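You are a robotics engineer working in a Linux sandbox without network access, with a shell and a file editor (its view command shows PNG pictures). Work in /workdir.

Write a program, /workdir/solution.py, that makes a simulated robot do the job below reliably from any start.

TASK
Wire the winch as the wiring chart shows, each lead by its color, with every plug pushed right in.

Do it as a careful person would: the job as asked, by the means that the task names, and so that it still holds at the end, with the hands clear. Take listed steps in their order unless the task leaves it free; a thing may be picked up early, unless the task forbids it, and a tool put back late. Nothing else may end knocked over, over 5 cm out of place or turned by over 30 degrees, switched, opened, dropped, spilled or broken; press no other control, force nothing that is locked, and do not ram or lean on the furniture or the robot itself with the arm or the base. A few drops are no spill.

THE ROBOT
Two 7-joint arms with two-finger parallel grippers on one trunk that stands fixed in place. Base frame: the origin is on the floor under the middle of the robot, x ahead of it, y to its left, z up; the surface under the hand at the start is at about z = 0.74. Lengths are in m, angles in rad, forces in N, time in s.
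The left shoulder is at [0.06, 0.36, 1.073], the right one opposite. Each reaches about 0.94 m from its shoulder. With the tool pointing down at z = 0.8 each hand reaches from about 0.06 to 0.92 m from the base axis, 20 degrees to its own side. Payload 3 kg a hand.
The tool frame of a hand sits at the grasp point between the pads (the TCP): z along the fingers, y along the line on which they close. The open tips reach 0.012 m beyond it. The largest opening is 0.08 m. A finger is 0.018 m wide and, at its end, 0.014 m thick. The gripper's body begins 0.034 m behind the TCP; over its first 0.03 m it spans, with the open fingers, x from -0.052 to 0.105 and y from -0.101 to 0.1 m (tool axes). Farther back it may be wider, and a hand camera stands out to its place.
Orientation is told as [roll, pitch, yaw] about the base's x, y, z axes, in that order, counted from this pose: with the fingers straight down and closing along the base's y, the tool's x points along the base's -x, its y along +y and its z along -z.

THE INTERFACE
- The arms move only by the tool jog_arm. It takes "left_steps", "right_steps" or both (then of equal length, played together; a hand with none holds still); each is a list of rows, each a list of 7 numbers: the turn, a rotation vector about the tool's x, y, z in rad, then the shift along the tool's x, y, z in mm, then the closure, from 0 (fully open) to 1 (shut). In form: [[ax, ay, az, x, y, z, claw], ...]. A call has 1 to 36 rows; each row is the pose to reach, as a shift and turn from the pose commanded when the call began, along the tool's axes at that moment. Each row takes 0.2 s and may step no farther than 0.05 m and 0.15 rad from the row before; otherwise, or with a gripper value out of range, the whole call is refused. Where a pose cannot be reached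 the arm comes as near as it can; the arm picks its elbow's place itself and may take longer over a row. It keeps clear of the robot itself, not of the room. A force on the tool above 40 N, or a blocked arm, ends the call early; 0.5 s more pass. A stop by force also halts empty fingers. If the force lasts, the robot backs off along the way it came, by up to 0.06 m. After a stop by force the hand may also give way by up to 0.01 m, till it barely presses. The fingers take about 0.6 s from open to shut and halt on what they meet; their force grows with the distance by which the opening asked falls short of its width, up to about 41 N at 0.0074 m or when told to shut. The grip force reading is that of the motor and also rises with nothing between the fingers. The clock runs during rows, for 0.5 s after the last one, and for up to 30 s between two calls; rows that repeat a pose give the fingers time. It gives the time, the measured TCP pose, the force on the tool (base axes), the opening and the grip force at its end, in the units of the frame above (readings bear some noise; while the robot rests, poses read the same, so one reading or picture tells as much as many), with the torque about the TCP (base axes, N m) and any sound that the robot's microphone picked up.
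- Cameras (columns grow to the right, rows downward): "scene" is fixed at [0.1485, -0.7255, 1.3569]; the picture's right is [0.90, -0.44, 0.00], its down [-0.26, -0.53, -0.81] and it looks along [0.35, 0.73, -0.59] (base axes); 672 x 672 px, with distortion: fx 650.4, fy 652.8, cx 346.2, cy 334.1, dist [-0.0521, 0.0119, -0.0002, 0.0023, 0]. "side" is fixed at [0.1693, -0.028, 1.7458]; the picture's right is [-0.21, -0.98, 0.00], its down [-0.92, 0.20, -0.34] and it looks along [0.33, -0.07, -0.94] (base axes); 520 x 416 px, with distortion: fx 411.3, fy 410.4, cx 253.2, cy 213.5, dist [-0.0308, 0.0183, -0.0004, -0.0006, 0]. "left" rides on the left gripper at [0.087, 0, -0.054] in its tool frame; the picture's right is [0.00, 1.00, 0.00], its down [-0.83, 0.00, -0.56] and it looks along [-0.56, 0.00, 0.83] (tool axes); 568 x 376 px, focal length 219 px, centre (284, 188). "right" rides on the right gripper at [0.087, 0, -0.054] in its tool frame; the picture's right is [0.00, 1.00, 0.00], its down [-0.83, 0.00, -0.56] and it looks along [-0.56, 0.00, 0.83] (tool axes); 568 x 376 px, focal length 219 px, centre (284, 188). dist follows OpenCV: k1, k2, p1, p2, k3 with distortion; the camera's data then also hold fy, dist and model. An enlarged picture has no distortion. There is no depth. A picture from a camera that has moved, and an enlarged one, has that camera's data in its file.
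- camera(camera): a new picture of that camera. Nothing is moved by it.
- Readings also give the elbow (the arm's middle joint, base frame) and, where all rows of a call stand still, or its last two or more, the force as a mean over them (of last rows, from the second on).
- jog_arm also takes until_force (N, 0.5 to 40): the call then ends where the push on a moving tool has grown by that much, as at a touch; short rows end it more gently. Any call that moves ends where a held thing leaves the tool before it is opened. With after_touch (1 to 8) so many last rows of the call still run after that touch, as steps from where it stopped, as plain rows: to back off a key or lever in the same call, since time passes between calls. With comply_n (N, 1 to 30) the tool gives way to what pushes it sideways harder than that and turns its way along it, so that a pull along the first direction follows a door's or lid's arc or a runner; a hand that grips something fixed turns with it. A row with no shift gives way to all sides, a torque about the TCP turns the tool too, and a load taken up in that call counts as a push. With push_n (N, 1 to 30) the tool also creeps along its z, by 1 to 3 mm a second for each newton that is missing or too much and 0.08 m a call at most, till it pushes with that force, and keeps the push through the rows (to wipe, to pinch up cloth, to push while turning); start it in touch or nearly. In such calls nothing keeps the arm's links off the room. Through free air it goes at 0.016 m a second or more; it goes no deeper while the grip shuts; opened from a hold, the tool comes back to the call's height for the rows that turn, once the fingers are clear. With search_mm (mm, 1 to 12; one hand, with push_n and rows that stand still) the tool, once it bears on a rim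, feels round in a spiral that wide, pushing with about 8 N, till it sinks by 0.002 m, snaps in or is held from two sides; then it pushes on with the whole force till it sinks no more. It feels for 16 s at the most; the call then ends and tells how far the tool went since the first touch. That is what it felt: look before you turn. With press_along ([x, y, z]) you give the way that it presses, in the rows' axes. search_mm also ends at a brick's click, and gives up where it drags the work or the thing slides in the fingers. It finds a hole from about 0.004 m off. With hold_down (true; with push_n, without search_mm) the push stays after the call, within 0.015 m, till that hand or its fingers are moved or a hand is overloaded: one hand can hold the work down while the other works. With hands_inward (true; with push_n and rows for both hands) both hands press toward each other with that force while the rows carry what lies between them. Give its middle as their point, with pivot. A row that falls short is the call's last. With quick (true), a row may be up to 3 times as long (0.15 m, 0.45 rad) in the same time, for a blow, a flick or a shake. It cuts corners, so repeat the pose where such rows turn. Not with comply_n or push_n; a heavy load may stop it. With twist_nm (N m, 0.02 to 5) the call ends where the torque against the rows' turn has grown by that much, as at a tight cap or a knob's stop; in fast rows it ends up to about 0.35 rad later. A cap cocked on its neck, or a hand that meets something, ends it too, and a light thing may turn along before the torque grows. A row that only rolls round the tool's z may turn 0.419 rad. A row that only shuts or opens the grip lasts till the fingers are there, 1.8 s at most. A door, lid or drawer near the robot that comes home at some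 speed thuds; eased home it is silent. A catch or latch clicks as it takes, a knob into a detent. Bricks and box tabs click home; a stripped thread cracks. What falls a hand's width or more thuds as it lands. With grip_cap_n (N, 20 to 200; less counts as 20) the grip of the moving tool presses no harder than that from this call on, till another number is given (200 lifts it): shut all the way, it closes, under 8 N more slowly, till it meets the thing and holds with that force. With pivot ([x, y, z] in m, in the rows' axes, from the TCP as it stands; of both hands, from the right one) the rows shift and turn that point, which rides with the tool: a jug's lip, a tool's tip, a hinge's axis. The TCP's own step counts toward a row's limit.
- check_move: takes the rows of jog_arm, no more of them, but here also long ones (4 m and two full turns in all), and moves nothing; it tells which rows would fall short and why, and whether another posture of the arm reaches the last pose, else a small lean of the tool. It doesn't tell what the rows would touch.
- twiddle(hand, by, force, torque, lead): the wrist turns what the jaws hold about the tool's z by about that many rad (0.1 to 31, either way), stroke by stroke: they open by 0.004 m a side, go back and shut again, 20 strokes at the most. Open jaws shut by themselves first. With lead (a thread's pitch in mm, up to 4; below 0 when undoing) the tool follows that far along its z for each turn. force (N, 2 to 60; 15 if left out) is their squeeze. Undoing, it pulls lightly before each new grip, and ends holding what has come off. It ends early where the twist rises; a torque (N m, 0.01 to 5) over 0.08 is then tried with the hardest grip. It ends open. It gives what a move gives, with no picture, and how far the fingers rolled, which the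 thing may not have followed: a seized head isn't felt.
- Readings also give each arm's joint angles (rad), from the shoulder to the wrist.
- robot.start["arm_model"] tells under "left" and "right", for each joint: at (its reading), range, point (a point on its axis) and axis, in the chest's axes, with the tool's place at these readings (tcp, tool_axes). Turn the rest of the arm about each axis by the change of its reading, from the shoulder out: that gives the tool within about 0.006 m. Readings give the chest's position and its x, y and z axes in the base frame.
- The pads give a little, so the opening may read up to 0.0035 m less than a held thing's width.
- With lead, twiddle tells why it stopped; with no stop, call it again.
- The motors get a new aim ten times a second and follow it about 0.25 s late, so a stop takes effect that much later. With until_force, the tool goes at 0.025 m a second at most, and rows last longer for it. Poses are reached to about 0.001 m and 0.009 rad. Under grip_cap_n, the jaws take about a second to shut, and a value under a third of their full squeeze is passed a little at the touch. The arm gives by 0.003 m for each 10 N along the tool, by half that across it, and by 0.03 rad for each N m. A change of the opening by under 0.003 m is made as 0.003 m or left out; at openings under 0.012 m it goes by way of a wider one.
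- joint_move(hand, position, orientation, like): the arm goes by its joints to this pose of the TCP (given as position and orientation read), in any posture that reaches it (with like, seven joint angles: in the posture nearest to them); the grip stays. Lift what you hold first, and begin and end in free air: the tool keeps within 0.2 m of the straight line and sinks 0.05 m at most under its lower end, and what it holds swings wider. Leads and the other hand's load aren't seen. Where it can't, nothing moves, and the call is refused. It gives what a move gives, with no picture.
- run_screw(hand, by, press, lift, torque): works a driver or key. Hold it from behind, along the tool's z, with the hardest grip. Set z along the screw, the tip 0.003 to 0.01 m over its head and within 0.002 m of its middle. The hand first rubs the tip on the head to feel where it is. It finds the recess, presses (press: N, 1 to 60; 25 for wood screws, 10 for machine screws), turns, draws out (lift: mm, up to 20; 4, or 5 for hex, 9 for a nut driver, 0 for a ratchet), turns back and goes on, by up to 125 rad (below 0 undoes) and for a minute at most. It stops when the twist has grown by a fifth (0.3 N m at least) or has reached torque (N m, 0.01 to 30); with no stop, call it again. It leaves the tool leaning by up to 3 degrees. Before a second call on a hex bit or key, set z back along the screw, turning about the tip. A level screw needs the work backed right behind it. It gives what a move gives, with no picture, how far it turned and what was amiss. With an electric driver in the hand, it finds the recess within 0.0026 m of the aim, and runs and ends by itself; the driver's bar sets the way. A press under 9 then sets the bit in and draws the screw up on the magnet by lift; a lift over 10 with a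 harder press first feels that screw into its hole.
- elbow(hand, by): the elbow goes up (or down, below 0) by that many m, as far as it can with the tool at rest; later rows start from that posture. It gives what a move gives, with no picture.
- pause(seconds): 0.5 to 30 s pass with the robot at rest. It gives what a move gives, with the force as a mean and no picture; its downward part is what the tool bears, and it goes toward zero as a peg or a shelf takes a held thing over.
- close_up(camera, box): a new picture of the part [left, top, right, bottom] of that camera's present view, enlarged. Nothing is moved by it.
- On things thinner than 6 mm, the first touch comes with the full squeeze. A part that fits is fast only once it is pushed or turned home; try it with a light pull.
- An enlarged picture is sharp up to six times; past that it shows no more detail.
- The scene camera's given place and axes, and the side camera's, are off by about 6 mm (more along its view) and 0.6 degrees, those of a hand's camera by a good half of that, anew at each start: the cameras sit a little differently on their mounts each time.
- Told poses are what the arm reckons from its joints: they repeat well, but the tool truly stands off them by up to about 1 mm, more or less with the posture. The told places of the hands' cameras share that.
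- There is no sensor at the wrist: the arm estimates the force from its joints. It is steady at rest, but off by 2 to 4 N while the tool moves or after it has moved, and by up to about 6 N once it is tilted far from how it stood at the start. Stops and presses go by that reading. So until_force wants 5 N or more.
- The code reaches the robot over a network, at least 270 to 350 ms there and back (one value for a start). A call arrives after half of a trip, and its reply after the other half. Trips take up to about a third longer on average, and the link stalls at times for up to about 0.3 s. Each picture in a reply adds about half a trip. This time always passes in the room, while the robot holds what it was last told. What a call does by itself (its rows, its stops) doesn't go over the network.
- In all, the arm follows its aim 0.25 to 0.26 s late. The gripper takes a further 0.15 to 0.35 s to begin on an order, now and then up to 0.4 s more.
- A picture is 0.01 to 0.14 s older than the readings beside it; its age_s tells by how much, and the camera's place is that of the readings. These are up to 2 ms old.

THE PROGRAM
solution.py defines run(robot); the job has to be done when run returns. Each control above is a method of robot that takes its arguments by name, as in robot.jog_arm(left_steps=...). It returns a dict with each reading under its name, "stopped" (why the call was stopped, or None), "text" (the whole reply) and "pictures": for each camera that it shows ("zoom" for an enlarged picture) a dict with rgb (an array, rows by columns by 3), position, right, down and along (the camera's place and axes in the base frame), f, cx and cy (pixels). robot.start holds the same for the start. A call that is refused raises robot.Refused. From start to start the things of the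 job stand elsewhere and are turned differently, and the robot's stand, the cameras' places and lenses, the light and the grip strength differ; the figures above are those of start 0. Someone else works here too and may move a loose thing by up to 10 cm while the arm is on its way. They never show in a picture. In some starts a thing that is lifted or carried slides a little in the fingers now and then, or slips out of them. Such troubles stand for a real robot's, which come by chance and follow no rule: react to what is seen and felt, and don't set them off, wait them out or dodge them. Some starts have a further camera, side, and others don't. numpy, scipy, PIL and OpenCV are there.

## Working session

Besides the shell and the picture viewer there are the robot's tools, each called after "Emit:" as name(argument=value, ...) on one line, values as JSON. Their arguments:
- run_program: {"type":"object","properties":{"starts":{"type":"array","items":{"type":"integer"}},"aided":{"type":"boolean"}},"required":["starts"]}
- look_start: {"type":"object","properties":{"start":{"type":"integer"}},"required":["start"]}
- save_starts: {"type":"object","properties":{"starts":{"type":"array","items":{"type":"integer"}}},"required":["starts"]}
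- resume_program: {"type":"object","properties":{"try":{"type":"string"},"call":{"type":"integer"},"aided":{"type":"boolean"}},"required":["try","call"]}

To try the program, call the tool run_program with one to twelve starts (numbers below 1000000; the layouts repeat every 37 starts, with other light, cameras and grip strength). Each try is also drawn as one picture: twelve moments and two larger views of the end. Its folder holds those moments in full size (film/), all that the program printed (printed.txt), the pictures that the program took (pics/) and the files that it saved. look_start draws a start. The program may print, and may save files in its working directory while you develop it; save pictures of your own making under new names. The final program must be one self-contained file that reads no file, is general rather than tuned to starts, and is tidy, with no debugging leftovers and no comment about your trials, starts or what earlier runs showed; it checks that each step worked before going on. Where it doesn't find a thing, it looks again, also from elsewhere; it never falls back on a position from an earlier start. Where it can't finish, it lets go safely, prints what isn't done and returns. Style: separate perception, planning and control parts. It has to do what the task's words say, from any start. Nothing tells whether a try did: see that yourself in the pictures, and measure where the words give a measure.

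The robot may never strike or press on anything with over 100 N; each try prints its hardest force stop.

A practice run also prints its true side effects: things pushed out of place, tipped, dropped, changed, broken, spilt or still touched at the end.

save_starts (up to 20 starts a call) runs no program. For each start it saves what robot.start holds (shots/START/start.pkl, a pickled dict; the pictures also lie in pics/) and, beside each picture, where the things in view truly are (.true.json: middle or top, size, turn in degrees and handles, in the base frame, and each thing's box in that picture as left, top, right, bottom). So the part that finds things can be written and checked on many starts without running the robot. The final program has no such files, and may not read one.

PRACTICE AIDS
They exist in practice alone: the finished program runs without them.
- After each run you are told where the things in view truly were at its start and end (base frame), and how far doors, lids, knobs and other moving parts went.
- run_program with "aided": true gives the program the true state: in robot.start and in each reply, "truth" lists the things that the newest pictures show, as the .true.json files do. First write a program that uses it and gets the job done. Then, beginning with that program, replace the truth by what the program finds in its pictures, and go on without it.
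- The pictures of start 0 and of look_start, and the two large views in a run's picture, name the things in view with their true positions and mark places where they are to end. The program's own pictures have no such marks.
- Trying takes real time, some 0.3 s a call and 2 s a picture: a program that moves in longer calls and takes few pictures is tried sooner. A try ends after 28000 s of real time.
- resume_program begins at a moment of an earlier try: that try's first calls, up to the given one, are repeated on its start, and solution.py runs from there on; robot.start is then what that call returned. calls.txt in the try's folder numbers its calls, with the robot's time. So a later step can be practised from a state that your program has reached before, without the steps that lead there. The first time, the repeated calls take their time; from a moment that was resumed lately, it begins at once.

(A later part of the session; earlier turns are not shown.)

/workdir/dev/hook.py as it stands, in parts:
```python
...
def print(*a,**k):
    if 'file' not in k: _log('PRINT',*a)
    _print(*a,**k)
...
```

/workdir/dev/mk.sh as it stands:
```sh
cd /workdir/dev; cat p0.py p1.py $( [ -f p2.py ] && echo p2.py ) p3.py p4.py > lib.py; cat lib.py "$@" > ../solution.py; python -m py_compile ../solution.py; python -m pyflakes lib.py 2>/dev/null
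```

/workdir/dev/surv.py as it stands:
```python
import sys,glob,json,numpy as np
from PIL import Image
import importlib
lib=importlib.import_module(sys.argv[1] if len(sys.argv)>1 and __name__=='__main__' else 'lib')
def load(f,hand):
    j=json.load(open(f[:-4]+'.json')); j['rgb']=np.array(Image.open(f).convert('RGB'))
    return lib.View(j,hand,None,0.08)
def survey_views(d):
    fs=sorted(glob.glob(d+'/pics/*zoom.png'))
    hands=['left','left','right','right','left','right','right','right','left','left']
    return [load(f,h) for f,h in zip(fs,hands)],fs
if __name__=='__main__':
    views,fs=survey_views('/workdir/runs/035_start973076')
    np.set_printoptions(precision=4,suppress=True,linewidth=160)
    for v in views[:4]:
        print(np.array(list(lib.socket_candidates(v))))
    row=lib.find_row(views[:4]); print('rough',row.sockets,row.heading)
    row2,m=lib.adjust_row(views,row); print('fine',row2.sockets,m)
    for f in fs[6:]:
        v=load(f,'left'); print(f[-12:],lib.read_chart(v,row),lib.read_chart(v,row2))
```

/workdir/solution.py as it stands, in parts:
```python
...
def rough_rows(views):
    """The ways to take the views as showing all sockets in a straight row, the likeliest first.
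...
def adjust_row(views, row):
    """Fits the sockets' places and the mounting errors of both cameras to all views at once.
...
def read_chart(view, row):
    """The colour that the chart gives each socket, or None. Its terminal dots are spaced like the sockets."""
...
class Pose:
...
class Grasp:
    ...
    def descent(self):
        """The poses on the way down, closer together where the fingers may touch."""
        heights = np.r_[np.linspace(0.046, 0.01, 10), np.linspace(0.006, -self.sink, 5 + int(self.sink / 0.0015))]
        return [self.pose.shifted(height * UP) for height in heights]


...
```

```bash
cd /workdir/dev && sh mk.sh; cp ../solution.py final_b.txt; md5sum ../solution.py; diff final_a.txt final_b.txt | grep -c '^[<>]'; python3 - <<'E'
import numpy as np, ast, re, warnings
warnings.simplefilter('error')
import surv, lib as L
views,fs=surv.survey_views('/workdir/runs/035_start973076')
row=L.rough_rows(views[:4])[0]
print(len(L.rough_rows(views[:2])), len(L.rough_rows(views[2:4])))
for v in views: v.rgb=np.full_like(v.rgb,120)
print(L.rough_rows(views[:4]), L.adjust_row(views,row), L.read_chart(views[-1],row))
g=L.Grasp(L.Pose(np.zeros(3),np.eye(3)),0,0.03,None,0); print([round(p.position[2]*1000,1) for p in g.descent()])
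g.sink=0.006; print([round(p.position[2]*1000,1) for p in g.descent()])
src=open('/workdir/solution.py').read(); t=ast.parse(src)
names=[n.name for n in ast.walk(t) if isinstance(n,(ast.FunctionDef,ast.ClassDef))]+[x.id for n in t.body if isinstance(n,ast.Assign) for y in n.targets for x in ast.walk(y) if isinstance(x,ast.Name)]+[a.asname or a.name for n in t.body if isinstance(n,(ast.Import,ast.ImportFrom)) for a in n.names]
print('unused',[n for n in set(names) if len(re.findall(r'\b'+n+r'\b',src))<2], 'long',sum(len(l)>120 for l in src.splitlines()))
import random,glob
used={int(d.split('start')[1]) for d in glob.glob('/workdir/runs/*_start*') if d.split('start')[1].isdigit()}
random.seed(77); lays=list(range(37)); random.shuffle(lays)
print([next(n for n in iter(lambda:37*random.randrange(100,27000)+l,0) if n not in used) for l in lays])
E
```

```text
620ae35d9c8db4ff266879fa2f1daa01  ../solution.py
218
0 0
[] None None
[np.float64(46.0), np.float64(42.0), np.float64(38.0), np.float64(34.0), np.float64(30.0), np.float64(26.0), np.float64(22.0), np.float64(18.0), np.float64(14.0), np.float64(10.0), np.float64(6.0), np.float64(4.4), np.float64(2.8), np.float64(1.2), np.float64(-0.4), np.float64(-2.0)]
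[np.float64(46.0), np.float64(42.0), np.float64(38.0), np.float64(34.0), np.float64(30.0), np.float64(26.0), np.float64(22.0), np.float64(18.0), np.float64(14.0), np.float64(10.0), np.float64(6.0), np.float64(4.5), np.float64(3.0), np.float64(1.5), np.float64(0.0), np.float64(-1.5), np.float64(-3.0), np.float64(-4.5), np.float64(-6.0)]
unused ['run'] long 0
[236123, 90865, 101842, 246312, 849034, 682772, 534305, 725473, 857550, 656871, 96222, 124729, 975344, 861336, 900533, 260782, 904692, 402441, 110098, 118778, 703111, 562917, 99884, 951305, 954480, 655940, 132824, 333389, 542918, 763972, 945544, 673000, 150994, 429770, 645921, 72059, 939409]Exception ignored in: <_io.FileIO name='/workdir/runs/035_start973076/pics/002_zoom.json' mode='rb' closefd=True>
Traceback (most recent call last):
  File "/workdir/dev/surv.py", line 6, in load
    j=json.load(open(f[:-4]+'.json')); j['rgb']=np.array(Image.open(f).convert('RGB'))
ResourceWarning: unclosed file <_io.TextIOWrapper name='/workdir/runs/035_start973076/pics/002_zoom.json' mode='r' encoding='UTF-8'>
Exception ignored in: <_io.FileIO name='/workdir/runs/035_start973076/pics/003_zoom.json' mode='rb' closefd=True>
Traceback (most recent call last):
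  File "/workdir/dev/surv.py", line 6, in load
    j=json.load(open(f[:-4]+'.json')); j['rgb']=np.array(Image.open(f).convert('RGB'))
ResourceWarning: unclosed file <_io.TextIOWrapper name='/workdir/runs/035_start973076/pics/003_zoom.json' mode='r' encoding='UTF-8'>
Exception ignored in: <_io.FileIO name='/workdir/runs/035_start973076/pics/005_zoom.json' mode='rb' closefd=True>
Traceback (most recent call last):
  File "/workdir/dev/surv.py", line 6, in load
    j=json.load(open(f[:-4]+'.json')); j['rgb']=np.array(Image.open(f).convert('RGB'))
ResourceWarning: unclosed file <_io.TextIOWrapper name='/workdir/runs/035_start973076/pics/005_zoom.json' mode='r' encoding='UTF-8'>
Exception ignored in: <_io.FileIO name='/workdir/runs/035_start973076/pics/006_zoom.json' mode='rb' closefd=True>
Traceback (most recent call last):
  File "/workdir/dev/surv.py", line 6, in load
    j=json.load(open(f[:-4]+'.json')); j['rgb']=np.array(Image.open(f).convert('RGB'))
ResourceWarning: unclosed file <_io.TextIOWrapper name='/workdir/runs/035_start973076/pics/006_zoom.json' mode='r' encoding='UTF-8'>
Exception ignored in: <_io.FileIO name='/workdir/runs/035_start973076/pics/009_zoom.json' mode='rb' closefd=True>
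Traceback (most recent call last):
  File "/workdir/dev/surv.py", line 6, in load
    j=json.load(open(f[:-4]+'.json')); j['rgb']=np.array(Image.open(f).convert('RGB'))
ResourceWarning: unclosed file <_io.TextIOWrapper name='/workdir/runs/035_start973076/pics/009_zoom.json' mode='r' encoding='UTF-8'>
Exception ignored in: <_io.FileIO name='/workdir/runs/035_start973076/pics/011_zoom.json' mode='rb' closefd=True>
Traceback (most recent call last):
  File "/workdir/dev/surv.py", line 6, in load
    j=json.load(open(f[:-4]+'.json')); j['rgb']=np.array(Image.open(f).convert('RGB'))
ResourceWarning: unclosed file <_io.TextIOWrapper name='/workdir/runs/035_start973076/pics/011_zoom.json' mode='r' encoding='UTF-8'>
Exception ignored in: <_io.FileIO name='/workdir/runs/035_start973076/pics/014_zoom.json' mode='rb' closefd=True>
Traceback (most recent call last):
  File "/workdir/dev/surv.py", line 6, in load
    j=json.load(open(f[:-4]+'.json')); j['rgb']=np.array(Image.open(f).convert('RGB'))
ResourceWarning: unclosed file <_io.TextIOWrapper name='/workdir/runs/035_start973076/pics/014_zoom.json' mode='r' encoding='UTF-8'>
Exception ignored in: <_io.FileIO name='/workdir/runs/035_start973076/pics/016_zoom.json' mode='rb' closefd=True>
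Traceback (most recent call last):
  File "/workdir/dev/surv.py", line 6, in load
    j=json.load(open(f[:-4]+'.json')); j['rgb']=np.array(Image.open(f).convert('RGB'))
ResourceWarning: unclosed file <_io.TextIOWrapper name='/workdir/runs/035_start973076/pics/016_zoom.json' mode='r' encoding='UTF-8'>
Exception ignored in: <_io.FileIO name='/workdir/runs/035_start973076/pics/020_zoom.json' mode='rb' closefd=True>
Traceback (most recent call last):
  File "/workdir/dev/surv.py", line 6, in load
    j=json.load(open(f[:-4]+'.json')); j['rgb']=np.array(Image.open(f).convert('RGB'))
ResourceWarning: unclosed file <_io.TextIOWrapper name='/workdir/runs/035_start973076/pics/020_zoom.json' mode='r' encoding='UTF-8'>
Exception ignored in: <_io.FileIO name='/workdir/runs/035_start973076/pics/023_zoom.json' mode='rb' closefd=True>
Traceback (most recent call last):
  File "/workdir/dev/surv.py", line 6, in load
    j=json.load(open(f[:-4]+'.json')); j['rgb']=np.array(Image.open(f).convert('RGB'))
ResourceWarning: unclosed file <_io.TextIOWrapper name='/workdir/runs/035_start973076/pics/023_zoom.json' mode='r' encoding='UTF-8'>
Exception ignored in: <_io.FileIO name='/workdir/solution.py' mode='rb' closefd=True>
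Traceback (most recent call last):
  File "<stdin>", line 11, in <module>
ResourceWarning: unclosed file <_io.TextIOWrapper name='/workdir/solution.py' mode='r' encoding='UTF-8'>
```

Emit:
run_program(starts=[973076,236123,90865,101842,246312,849034,682772,534305,725473,857550,656871,96222])

```text
start 973076: the program ran to its end; ended at 683 s after 316 calls; force stops 1, the hardest at 40 N; side effects: none; picture: runs/038_start973076/film.png
truly, at the start (base frame, m): green winch lead middle [0.594, -0.015, 0.743]; green bullet plug middle [0.707, 0.028, 0.747], turned -83.0 degrees; green bullet plug middle [0.71, -0.036, 0.747], turned -87.0 degrees; red winch lead middle [0.546, -0.233, 0.744]; red bullet plug middle [0.665, -0.22, 0.747], turned -99.0 degrees; red bullet plug middle [0.655, -0.283, 0.747], turned -99.0 degrees; black winch lead middle [0.565, -0.099, 0.744]; black bullet plug middle [0.683, -0.101, 0.747], turned -106.0 degrees; black bullet plug middle [0.673, -0.141, 0.747], turned -97.0 degrees; yellow winch lead middle [0.513, 0.302, 0.744]; yellow bullet plug middle [0.632, 0.293, 0.747], turned -110.0 degrees; yellow bullet plug middle [0.611, 0.233, 0.747], turned -110.0 degrees; blue winch lead middle [0.586, 0.195, 0.744]; blue bullet plug middle [0.708, 0.196, 0.747], turned -108.0 degrees; blue bullet plug middle [0.688, 0.135, 0.747], turned -108.0 degrees
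truly, at the end (base frame, m): green winch lead middle [0.695, 0.222, 0.765]; green bullet plug middle [0.784, 0.345, 0.782], turned -90.0 degrees; green bullet plug middle [0.784, 0.09, 0.782], turned -90.0 degrees; red winch lead middle [0.695, 0.128, 0.764]; red bullet plug middle [0.784, 0.0, 0.782], turned -91.0 degrees; red bullet plug middle [0.784, 0.243, 0.782], turned -90.0 degrees; black winch lead middle [0.704, 0.138, 0.771]; black bullet plug middle [0.784, 0.045, 0.782], turned -91.0 degrees; black bullet plug middle [0.784, 0.187, 0.782], turned -90.0 degrees; yellow winch lead middle [0.672, -0.138, 0.762]; yellow bullet plug middle [0.784, -0.09, 0.782], turned -90.0 degrees; yellow bullet plug middle [0.784, -0.189, 0.782], turned -90.0 degrees; blue winch lead middle [0.689, -0.137, 0.772]; blue bullet plug middle [0.784, -0.241, 0.782], turned -91.0 degrees; blue bullet plug middle [0.784, -0.045, 0.782], turned -90.0 degrees
All plugs are home.

start 236123: the program ran to its end; ended at 665 s after 303 calls; force stops 0; side effects: none; picture: runs/038_start236123/film.png
truly, at the start (base frame, m): green winch lead middle [0.514, 0.079, 0.743]; green bullet plug middle [0.634, 0.073, 0.747], turned -108.0 degrees; green bullet plug middle [0.614, 0.012, 0.747], turned -108.0 degrees; red winch lead middle [0.524, -0.194, 0.744]; red bullet plug middle [0.642, -0.218, 0.747], turned -117.0 degrees; red bullet plug middle [0.613, -0.275, 0.747], turned -117.0 degrees; black winch lead middle [0.492, -0.07, 0.744]; black bullet plug middle [0.606, -0.034, 0.747], turned -88.0 degrees; black bullet plug middle [0.608, -0.098, 0.747], turned -88.0 degrees; yellow winch lead middle [0.508, 0.261, 0.748]; yellow bullet plug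 middle [0.559, 0.366, 0.747], turned -42.0 degrees; yellow bullet plug middle [0.598, 0.338, 0.748], turned -36.0 degrees; blue winch lead middle [0.519, 0.222, 0.744]; blue bullet plug middle [0.633, 0.258, 0.747], turned -88.0 degrees; blue bullet plug middle [0.635, 0.194, 0.747], turned -88.0 degrees
truly, at the end (base frame, m): green winch lead middle [0.595, 0.272, 0.765]; green bullet plug middle [0.684, 0.395, 0.782], turned -90.0 degrees; green bullet plug middle [0.684, 0.14, 0.782], turned -90.0 degrees; red winch lead middle [0.595, 0.178, 0.763]; red bullet plug middle [0.684, 0.05, 0.782], turned -91.0 degrees; red bullet plug middle [0.684, 0.293, 0.782], turned -89.0 degrees; black winch lead middle [0.603, 0.187, 0.772]; black bullet plug middle [0.684, 0.095, 0.782], turned -91.0 degrees; black bullet plug middle [0.684, 0.237, 0.782], turned -90.0 degrees; yellow winch lead middle [0.572, -0.088, 0.762]; yellow bullet plug middle [0.684, -0.04, 0.782], turned -90.0 degrees; yellow bullet plug middle [0.684, -0.139, 0.782], turned -90.0 degrees; blue winch lead middle [0.588, -0.085, 0.771]; blue bullet plug middle [0.684, -0.191, 0.782], turned -91.0 degrees; blue bullet plug middle [0.684, 0.005, 0.782], turned -90.0 degrees
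All plugs are home.

start 90865: the program ran to its end; ended at 685 s after 308 calls; force stops 0; side effects: none; picture: runs/038_start90865/film.png
truly, at the start (base frame, m): green winch lead middle [0.592, -0.002, 0.743]; green bullet plug middle [0.687, 0.071, 0.747], turned -68.0 degrees; green bullet plug middle [0.711, 0.012, 0.747], turned -68.0 degrees; red winch lead middle [0.581, -0.244, 0.744]; red bullet plug middle [0.699, -0.227, 0.747], turned -98.0 degrees; red bullet plug middle [0.691, -0.29, 0.747], turned -98.0 degrees; black winch lead middle [0.584, -0.1, 0.744]; black bullet plug middle [0.704, -0.09, 0.747], turned -101.0 degrees; black bullet plug middle [0.692, -0.153, 0.747], turned -101.0 degrees; yellow winch lead middle [0.568, 0.235, 0.744]; yellow bullet plug middle [0.654, 0.318, 0.747], turned -62.0 degrees; yellow bullet plug middle [0.684, 0.262, 0.747], turned -62.0 degrees; blue winch lead middle [0.558, 0.125, 0.744]; blue bullet plug middle [0.661, 0.185, 0.747], turned -75.0 degrees; blue bullet plug middle [0.678, 0.123, 0.747], turned -75.0 degrees
truly, at the end (base frame, m): green winch lead middle [0.695, 0.221, 0.765]; green bullet plug middle [0.784, 0.345, 0.782], turned -90.0 degrees; green bullet plug middle [0.784, 0.09, 0.782], turned -90.0 degrees; red winch lead middle [0.694, 0.127, 0.764]; red bullet plug middle [0.784, 0.0, 0.782], turned -91.0 degrees; red bullet plug middle [0.784, 0.243, 0.782], turned -90.0 degrees; black winch lead middle [0.704, 0.137, 0.771]; black bullet plug middle [0.784, 0.045, 0.782], turned -91.0 degrees; black bullet plug middle [0.784, 0.187, 0.782], turned -89.0 degrees; yellow winch lead middle [0.672, -0.138, 0.762]; yellow bullet plug middle [0.784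, -0.09, 0.782], turned -90.0 degrees; yellow bullet plug middle [0.784, -0.189, 0.782], turned -90.0 degrees; blue winch lead middle [0.688, -0.136, 0.771]; blue bullet plug middle [0.784, -0.241, 0.782], turned -91.0 degrees; blue bullet plug middle [0.784, -0.045, 0.782], turned -90.0 degrees
All plugs are home.

start 101842: the program ran to its end; ended at 645 s after 303 calls; force stops 0; side effects: none; picture: runs/038_start101842/film.png
truly, at the start (base frame, m): green winch lead middle [0.504, 0.041, 0.743]; green bullet plug middle [0.603, 0.108, 0.747], turned -72.0 degrees; green bullet plug middle [0.624, 0.047, 0.747], turned -72.0 degrees; red winch lead middle [0.481, -0.234, 0.744]; red bullet plug middle [0.598, -0.207, 0.747], turned -93.0 degrees; red bullet plug middle [0.595, -0.271, 0.747], turned -93.0 degrees; black winch lead middle [0.493, -0.063, 0.744]; black bullet plug middle [0.612, -0.077, 0.747], turned -113.0 degrees; black bullet plug middle [0.588, -0.136, 0.747], turned -113.0 degrees; yellow winch lead middle [0.454, 0.273, 0.746]; yellow bullet plug middle [0.51, 0.375, 0.747], turned -45.0 degrees; yellow bullet plug middle [0.546, 0.346, 0.748], turned -37.0 degrees; blue winch lead middle [0.495, 0.24, 0.744]; blue bullet plug middle [0.616, 0.255, 0.747], turned -97.0 degrees; blue bullet plug middle [0.603, 0.192, 0.747], turned -98.0 degrees
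truly, at the end (base frame, m): green winch lead middle [0.595, 0.272, 0.765]; green bullet plug middle [0.684, 0.395, 0.782], turned -90.0 degrees; green bullet plug middle [0.684, 0.14, 0.782], turned -90.0 degrees; red winch lead middle [0.594, 0.178, 0.764]; red bullet plug middle [0.684, 0.05, 0.782], turned -91.0 degrees; red bullet plug middle [0.684, 0.293, 0.782], turned -90.0 degrees; black winch lead middle [0.604, 0.187, 0.771]; black bullet plug middle [0.684, 0.095, 0.782], turned -91.0 degrees; black bullet plug middle [0.684, 0.237, 0.782], turned -90.0 degrees; yellow winch lead middle [0.572, -0.087, 0.763]; yellow bullet plug middle [0.684, -0.04, 0.782], turned -90.0 degrees; yellow bullet plug middle [0.684, -0.139, 0.782], turned -90.0 degrees; blue winch lead middle [0.589, -0.085, 0.772]; blue bullet plug middle [0.684, -0.191, 0.782], turned -90.0 degrees; blue bullet plug middle [0.684, 0.005, 0.782], turned -90.0 degrees
All plugs are home.

start 246312: the program ran to its end; ended at 1283 s after 606 calls; force stops 0; side effects: none; picture: runs/038_start246312/film.png
truly, at the start (base frame, m): green winch lead middle [0.588, 0.142, 0.743]; green bullet plug middle [0.697, 0.194, 0.747], turned -80.0 degrees; green bullet plug middle [0.708, 0.131, 0.747], turned -80.0 degrees; red winch lead middle [0.587, -0.207, 0.744]; red bullet plug middle [0.68, -0.132, 0.747], turned -67.0 degrees; red bullet plug middle [0.705, -0.19, 0.747], turned -67.0 degrees; black winch lead middle [0.532, -0.017, 0.744]; black bullet plug middle [0.615, 0.069, 0.747], turned -60.0 degrees; black bullet plug middle [0.647, 0.013, 0.747], turned -60.0 degrees; yellow winch lead middle [0.538, 0.383, 0.745]; yellow bullet plug middle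 [0.636, 0.46, 0.747], turned -63.0 degrees; yellow bullet plug middle [0.642, 0.416, 0.748], turned -54.0 degrees; blue winch lead middle [0.564, 0.314, 0.746]; blue bullet plug middle [0.674, 0.341, 0.747], turned -94.0 degrees; blue bullet plug middle [0.683, 0.286, 0.747], turned -90.0 degrees
truly, at the end (base frame, m): green winch lead middle [0.696, 0.372, 0.764]; green bullet plug middle [0.784, 0.495, 0.782], turned -90.0 degrees; green bullet plug middle [0.784, 0.24, 0.782], turned -90.0 degrees; red winch lead middle [0.695, 0.278, 0.763]; red bullet plug middle [0.784, 0.15, 0.782], turned -91.0 degrees; red bullet plug middle [0.784, 0.393, 0.782], turned -89.0 degrees; black winch lead middle [0.704, 0.288, 0.771]; black bullet plug middle [0.784, 0.195, 0.782], turned -91.0 degrees; black bullet plug middle [0.784, 0.337, 0.782], turned -90.0 degrees; yellow winch lead middle [0.671, 0.016, 0.771]; yellow bullet plug middle [0.784, 0.06, 0.782], turned -90.0 degrees; yellow bullet plug middle [0.784, -0.039, 0.782], turned -90.0 degrees; blue winch lead middle [0.691, 0.009, 0.77]; blue bullet plug middle [0.784, -0.091, 0.782], turned -91.0 degrees; blue bullet plug middle [0.784, 0.105, 0.782], turned -89.0 degrees
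The green plug sits badly in the fingers or did not go in; taking it anew.
The yellow plug sits badly in the fingers or did not go in; taking it anew.
Trying again: stopped in row 6 (right hand): the held thing left the tool.
Trying again: no hand can take the yellow plug.
Trying again: no hand can take the blue plug.
Trying again: the yellow plug is not where it was.
Trying again: no hand can take the yellow plug.
Trying again: no hand can take the yellow plug.
Laying the yellow lead out anew.
All plugs are home.

start 849034: the program ran to its end; ended at 694 s after 316 calls; force stops 0; side effects: none; picture: runs/038_start849034/film.png
truly, at the start (base frame, m): green winch lead middle [0.507, -0.013, 0.743]; green bullet plug middle [0.619, 0.031, 0.747], turned -84.0 degrees; green bullet plug middle [0.625, -0.032, 0.747], turned -85.0 degrees; red winch lead middle [0.525, -0.347, 0.744]; red bullet plug middle [0.619, -0.273, 0.747], turned -68.0 degrees; red bullet plug middle [0.643, -0.332, 0.747], turned -67.0 degrees; black winch lead middle [0.492, -0.087, 0.746]; black bullet plug middle [0.61, -0.105, 0.747], turned -113.0 degrees; black bullet plug middle [0.588, -0.158, 0.747], turned -112.0 degrees; yellow winch lead middle [0.477, 0.387, 0.744]; yellow bullet plug middle [0.59, 0.347, 0.747], turned -125.0 degrees; yellow bullet plug middle [0.553, 0.294, 0.747], turned -125.0 degrees; blue winch lead middle [0.45, 0.192, 0.744]; blue bullet plug middle [0.566, 0.22, 0.747], turned -92.0 degrees; blue bullet plug middle [0.564, 0.156, 0.747], turned -92.0 degrees
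truly, at the end (base frame, m): green winch lead middle [0.597, 0.274, 0.764]; green bullet plug middle [0.684, 0.395, 0.782], turned -90.0 degrees; green bullet plug middle [0.684, 0.14, 0.782], turned -90.0 degrees; red winch lead middle [0.596, 0.179, 0.763]; red bullet plug middle [0.684, 0.05, 0.782], turned -91.0 degrees; red bullet plug middle [0.684, 0.293, 0.782], turned -90.0 degrees; black winch lead middle [0.603, 0.189, 0.771]; black bullet plug middle [0.684, 0.095, 0.782], turned -91.0 degrees; black bullet plug middle [0.684, 0.237, 0.782], turned -90.0 degrees; yellow winch lead middle [0.572, -0.088, 0.762]; yellow bullet plug middle [0.684, -0.04, 0.782], turned -90.0 degrees; yellow bullet plug middle [0.684, -0.139, 0.782], turned -90.0 degrees; blue winch lead middle [0.588, -0.085, 0.772]; blue bullet plug middle [0.684, -0.191, 0.782], turned -91.0 degrees; blue bullet plug middle [0.684, 0.005, 0.782], turned -90.0 degrees
Trying again: stopped in row 4 (left hand): the held thing left the tool.
All plugs are home.

start 682772: the program ran to its end; ended at 652 s after 291 calls; force stops 0; side effects: none; picture: runs/038_start682772/film.png
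truly, at the start (base frame, m): green winch lead middle [0.559, 0.025, 0.743]; green bullet plug middle [0.676, 0.053, 0.747], turned -92.0 degrees; green bullet plug middle [0.674, -0.011, 0.747], turned -92.0 degrees; red winch lead middle [0.463, -0.303, 0.744]; red bullet plug middle [0.569, -0.247, 0.747], turned -78.0 degrees; red bullet plug middle [0.582, -0.31, 0.747], turned -78.0 degrees; black winch lead middle [0.534, -0.077, 0.744]; black bullet plug middle [0.644, -0.123, 0.747], turned -128.0 degrees; black bullet plug middle [0.605, -0.173, 0.747], turned -128.0 degrees; yellow winch lead middle [0.554, 0.305, 0.746]; yellow bullet plug middle [0.655, 0.368, 0.747], turned -72.0 degrees; yellow bullet plug middle [0.669, 0.322, 0.748], turned -68.0 degrees; blue winch lead middle [0.543, 0.225, 0.747]; blue bullet plug middle [0.657, 0.21, 0.747], turned -114.0 degrees; blue bullet plug middle [0.64, 0.149, 0.747], turned -114.0 degrees
truly, at the end (base frame, m): green winch lead middle [0.645, 0.22, 0.765]; green bullet plug middle [0.734, 0.345, 0.782], turned -90.0 degrees; green bullet plug middle [0.734, 0.09, 0.782], turned -90.0 degrees; red winch lead middle [0.644, 0.127, 0.764]; red bullet plug middle [0.734, 0.0, 0.782], turned -91.0 degrees; red bullet plug middle [0.734, 0.243, 0.782], turned -89.0 degrees; black winch lead middle [0.654, 0.137, 0.77]; black bullet plug middle [0.734, 0.045, 0.782], turned -91.0 degrees; black bullet plug middle [0.734, 0.187, 0.782], turned -90.0 degrees; yellow winch lead middle [0.622, -0.137, 0.763]; yellow bullet plug middle [0.734, -0.09, 0.782], turned -90.0 degrees; yellow bullet plug middle [0.734, -0.189, 0.782], turned -91.0 degrees; blue winch lead middle [0.638, -0.135, 0.772]; blue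 bullet plug middle [0.734, -0.241, 0.782], turned -91.0 degrees; blue bullet plug middle [0.734, -0.045, 0.782], turned -90.0 degrees
All plugs are home.

start 534305: the program ran to its end; ended at 707 s after 325 calls; force stops 0; side effects: none; picture: runs/038_start534305/film.png
truly, at the start (base frame, m): green winch lead middle [0.508, 0.054, 0.743]; green bullet plug middle [0.627, 0.067, 0.747], turned -99.0 degrees; green bullet plug middle [0.617, 0.004, 0.747], turned -99.0 degrees; red winch lead middle [0.533, -0.211, 0.744]; red bullet plug middle [0.65, -0.237, 0.747], turned -118.0 degrees; red bullet plug middle [0.62, -0.293, 0.747], turned -118.0 degrees; black winch lead middle [0.419, -0.084, 0.744]; black bullet plug middle [0.534, -0.05, 0.747], turned -89.0 degrees; black bullet plug middle [0.534, -0.114, 0.747], turned -89.0 degrees; yellow winch lead middle [0.422, 0.367, 0.744]; yellow bullet plug middle [0.536, 0.331, 0.747], turned -122.0 degrees; yellow bullet plug middle [0.508, 0.289, 0.747], turned -116.0 degrees; blue winch lead middle [0.516, 0.225, 0.744]; blue bullet plug middle [0.634, 0.25, 0.747], turned -93.0 degrees; blue bullet plug middle [0.628, 0.186, 0.747], turned -94.0 degrees
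truly, at the end (base frame, m): green winch lead middle [0.595, 0.272, 0.765]; green bullet plug middle [0.684, 0.395, 0.782], turned -90.0 degrees; green bullet plug middle [0.684, 0.14, 0.782], turned -90.0 degrees; red winch lead middle [0.595, 0.178, 0.763]; red bullet plug middle [0.684, 0.05, 0.782], turned -91.0 degrees; red bullet plug middle [0.684, 0.293, 0.782], turned -90.0 degrees; black winch lead middle [0.605, 0.188, 0.77]; black bullet plug middle [0.684, 0.095, 0.782], turned -91.0 degrees; black bullet plug middle [0.684, 0.237, 0.782], turned -90.0 degrees; yellow winch lead middle [0.572, -0.087, 0.763]; yellow bullet plug middle [0.684, -0.04, 0.782], turned -90.0 degrees; yellow bullet plug middle [0.684, -0.139, 0.782], turned -90.0 degrees; blue winch lead middle [0.589, -0.085, 0.772]; blue bullet plug middle [0.684, -0.191, 0.782], turned -91.0 degrees; blue bullet plug middle [0.684, 0.005, 0.782], turned -90.0 degrees
Trying again: stopped in row 4 (left hand): the held thing left the tool.
Trying again: stopped in row 4 (right hand): the held thing left the tool.
All plugs are home.

start 725473: the program ran to its end; ended at 603 s after 285 calls; force stops 1, the hardest at 40 N; side effects: none; picture: runs/038_start725473/film.png
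truly, at the start (base frame, m): green winch lead middle [0.438, -0.128, 0.743]; green bullet plug middle [0.539, -0.064, 0.747], turned -73.0 degrees; green bullet plug middle [0.558, -0.124, 0.747], turned -72.0 degrees; red winch lead middle [0.47, -0.394, 0.744]; red bullet plug middle [0.557, -0.312, 0.747], turned -62.0 degrees; red bullet plug middle [0.587, -0.369, 0.747], turned -62.0 degrees; black winch lead middle [0.423, -0.17, 0.746]; black bullet plug middle [0.542, -0.186, 0.748], turned -112.0 degrees; black bullet plug middle [0.518, -0.245, 0.747], turned -114.0 degrees; yellow winch lead middle [0.377, 0.207, 0.744]; yellow bullet plug middle [0.489, 0.249, 0.747], turned -85.0 degrees; yellow bullet plug middle [0.494, 0.185, 0.747], turned -85.0 degrees; blue winch lead middle [0.466, -0.005, 0.744]; blue bullet plug middle [0.545, 0.084, 0.747], turned -57.0 degrees; blue bullet plug middle [0.58, 0.03, 0.747], turned -57.0 degrees
truly, at the end (base frame, m): green winch lead middle [0.544, 0.17, 0.765]; green bullet plug middle [0.634, 0.295, 0.782], turned -90.0 degrees; green bullet plug middle [0.634, 0.04, 0.782], turned -90.0 degrees; red winch lead middle [0.544, 0.077, 0.764]; red bullet plug middle [0.634, -0.05, 0.782], turned -91.0 degrees; red bullet plug middle [0.634, 0.193, 0.782], turned -90.0 degrees; black winch lead middle [0.555, 0.088, 0.77]; black bullet plug middle [0.634, -0.005, 0.782], turned -91.0 degrees; black bullet plug middle [0.634, 0.137, 0.782], turned -90.0 degrees; yellow winch lead middle [0.522, -0.188, 0.762]; yellow bullet plug middle [0.634, -0.14, 0.782], turned -90.0 degrees; yellow bullet plug middle [0.634, -0.239, 0.782], turned -90.0 degrees; blue winch lead middle [0.538, -0.186, 0.771]; blue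 bullet plug middle [0.634, -0.291, 0.782], turned -90.0 degrees; blue bullet plug middle [0.634, -0.095, 0.782], turned -90.0 degrees
All plugs are home.

start 857550: the program ran to its end; ended at 642 s after 297 calls; force stops 0; side effects: none; picture: runs/038_start857550/film.png
truly, at the start (base frame, m): green winch lead middle [0.567, 0.093, 0.743]; green bullet plug middle [0.678, 0.138, 0.747], turned -83.0 degrees; green bullet plug middle [0.685, 0.074, 0.747], turned -83.0 degrees; red winch lead middle [0.604, -0.134, 0.746]; red bullet plug middle [0.717, -0.11, 0.748], turned -93.0 degrees; red bullet plug middle [0.72, -0.146, 0.747], turned -81.0 degrees; black winch lead middle [0.597, -0.063, 0.746]; black bullet plug middle [0.701, 0.003, 0.747], turned -71.0 degrees; black bullet plug middle [0.711, -0.057, 0.748], turned -69.0 degrees; yellow winch lead middle [0.617, 0.472, 0.744]; yellow bullet plug middle [0.72, 0.534, 0.747], turned -74.0 degrees; yellow bullet plug middle [0.737, 0.472, 0.747], turned -74.0 degrees; blue winch lead middle [0.516, 0.295, 0.744]; blue bullet plug middle [0.636, 0.294, 0.747], turned -106.0 degrees; blue bullet plug middle [0.618, 0.233, 0.747], turned -106.0 degrees
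truly, at the end (base frame, m): green winch lead middle [0.695, 0.369, 0.764]; green bullet plug middle [0.784, 0.495, 0.782], turned -90.0 degrees; green bullet plug middle [0.784, 0.24, 0.782], turned -90.0 degrees; red winch lead middle [0.7, 0.277, 0.765]; red bullet plug middle [0.784, 0.15, 0.782], turned -91.0 degrees; red bullet plug middle [0.784, 0.393, 0.782], turned -90.0 degrees; black winch lead middle [0.691, 0.271, 0.767]; black bullet plug middle [0.784, 0.195, 0.782], turned -91.0 degrees; black bullet plug middle [0.784, 0.337, 0.782], turned -89.0 degrees; yellow winch lead middle [0.672, 0.013, 0.764]; yellow bullet plug middle [0.784, 0.06, 0.782], turned -90.0 degrees; yellow bullet plug middle [0.784, -0.039, 0.782], turned -90.0 degrees; blue winch lead middle [0.691, 0.015, 0.772]; blue bullet plug middle [0.784, -0.091, 0.782], turned -91.0 degrees; blue bullet plug middle [0.784, 0.105, 0.782], turned -90.0 degrees
All plugs are home.

start 656871: the program ran to its end; ended at 620 s after 299 calls; force stops 0; side effects: none; picture: runs/038_start656871/film.png
truly, at the start (base frame, m): green winch lead middle [0.545, 0.139, 0.743]; green bullet plug middle [0.66, 0.172, 0.747], turned -90.0 degrees; green bullet plug middle [0.661, 0.108, 0.747], turned -90.0 degrees; red winch lead middle [0.56, -0.131, 0.746]; red bullet plug middle [0.683, -0.145, 0.747], turned -109.0 degrees; red bullet plug middle [0.653, -0.199, 0.747], turned -110.0 degrees; black winch lead middle [0.554, -0.081, 0.745]; black bullet plug middle [0.652, -0.014, 0.747], turned -70.0 degrees; black bullet plug middle [0.668, -0.056, 0.748], turned -63.0 degrees; yellow winch lead middle [0.558, 0.432, 0.744]; yellow bullet plug middle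 [0.678, 0.435, 0.747], turned -104.0 degrees; yellow bullet plug middle [0.662, 0.373, 0.747], turned -104.0 degrees; blue winch lead middle [0.553, 0.238, 0.744]; blue bullet plug middle [0.665, 0.278, 0.747], turned -86.0 degrees; blue bullet plug middle [0.67, 0.215, 0.747], turned -86.0 degrees
truly, at the end (base frame, m): green winch lead middle [0.645, 0.37, 0.764]; green bullet plug middle [0.734, 0.495, 0.782], turned -90.0 degrees; green bullet plug middle [0.734, 0.24, 0.782], turned -90.0 degrees; red winch lead middle [0.651, 0.278, 0.765]; red bullet plug middle [0.734, 0.15, 0.782], turned -91.0 degrees; red bullet plug middle [0.734, 0.393, 0.782], turned -90.0 degrees; black winch lead middle [0.64, 0.273, 0.769]; black bullet plug middle [0.734, 0.195, 0.782], turned -91.0 degrees; black bullet plug middle [0.734, 0.337, 0.782], turned -89.0 degrees; yellow winch lead middle [0.622, 0.013, 0.763]; yellow bullet plug middle [0.734, 0.06, 0.782], turned -90.0 degrees; yellow bullet plug middle [0.734, -0.039, 0.782], turned -90.0 degrees; blue winch lead middle [0.638, 0.015, 0.772]; blue bullet plug middle [0.734, -0.091, 0.782], turned -91.0 degrees; blue bullet plug middle [0.734, 0.105, 0.782], turned -90.0 degrees
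All plugs are home.

start 96222: the program ran to its end; ended at 700 s after 321 calls; force stops 0; side effects: none; picture: runs/038_start96222/film.png
truly, at the start (base frame, m): green winch lead middle [0.578, -0.05, 0.745]; green bullet plug middle [0.659, 0.04, 0.747], turned -56.0 degrees; green bullet plug middle [0.687, -0.009, 0.748], turned -55.0 degrees; red winch lead middle [0.588, -0.274, 0.744]; red bullet plug middle [0.697, -0.223, 0.747], turned -80.0 degrees; red bullet plug middle [0.707, -0.286, 0.747], turned -80.0 degrees; black winch lead middle [0.614, -0.102, 0.745]; black bullet plug middle [0.732, -0.081, 0.747], turned -94.0 degrees; black bullet plug middle [0.726, -0.142, 0.747], turned -94.0 degrees; yellow winch lead middle [0.588, 0.241, 0.744]; yellow bullet plug middle [0.698, 0.289, 0.747], turned -81.0 degrees; yellow bullet plug middle [0.707, 0.226, 0.747], turned -82.0 degrees; blue winch lead middle [0.53, 0.123, 0.745]; blue bullet plug middle [0.642, 0.135, 0.748], turned 105.0 degrees; blue bullet plug middle [0.631, 0.09, 0.751], turned 63.0 degrees
truly, at the end (base frame, m): green winch lead middle [0.694, 0.219, 0.765]; green bullet plug middle [0.784, 0.345, 0.782], turned -90.0 degrees; green bullet plug middle [0.784, 0.09, 0.782], turned -90.0 degrees; red winch lead middle [0.694, 0.127, 0.764]; red bullet plug middle [0.784, 0.0, 0.782], turned -91.0 degrees; red bullet plug middle [0.784, 0.243, 0.782], turned -89.0 degrees; black winch lead middle [0.705, 0.137, 0.77]; black bullet plug middle [0.784, 0.045, 0.782], turned -91.0 degrees; black bullet plug middle [0.784, 0.187, 0.782], turned -90.0 degrees; yellow winch lead middle [0.672, -0.138, 0.763]; yellow bullet plug middle [0.784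, -0.09, 0.782], turned -90.0 degrees; yellow bullet plug middle [0.784, -0.189, 0.782], turned -90.0 degrees; blue winch lead middle [0.689, -0.134, 0.772]; blue bullet plug middle [0.784, -0.241, 0.782], turned -90.0 degrees; blue bullet plug middle [0.784, -0.045, 0.782], turned -90.0 degrees
All plugs are home.
```

```bash
cd /workdir && cmp dev/final_b.txt solution.py && md5sum solution.py && wc -l solution.py && ls | tail -20
```

```text
620ae35d9c8db4ff266879fa2f1daa01  solution.py
1402 solution.py
__pycache__
dev
pics
runs
shots
solution.py
start0
v
```

```bash
cd /workdir && ls runs | tail -20; ls runs/* -d | tail -3; ls runs/038* | head -40
```

```text
037_start724985
037_start776839
037_start778820
037_start834820
037_start883388
037_start968127
037_start973076
037_start989230
038_start101842
038_start236123
038_start246312
038_start534305
038_start656871
038_start682772
038_start725473
038_start849034
038_start857550
038_start90865
038_start96222
038_start973076
runs/038_start90865
runs/038_start96222
runs/038_start973076
runs/038_start101842:
calls.txt
film
film.png
pics
printed.txt
solution.py

runs/038_start236123:
calls.txt
film
film.png
pics
printed.txt
solution.py

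runs/038_start246312:
calls.txt
film
film.png
pics
printed.txt
solution.py

runs/038_start534305:
calls.txt
film
film.png
pics
printed.txt
solution.py

runs/038_start656871:
calls.txt
film
film.png
pics
printed.txt
solution.py
```

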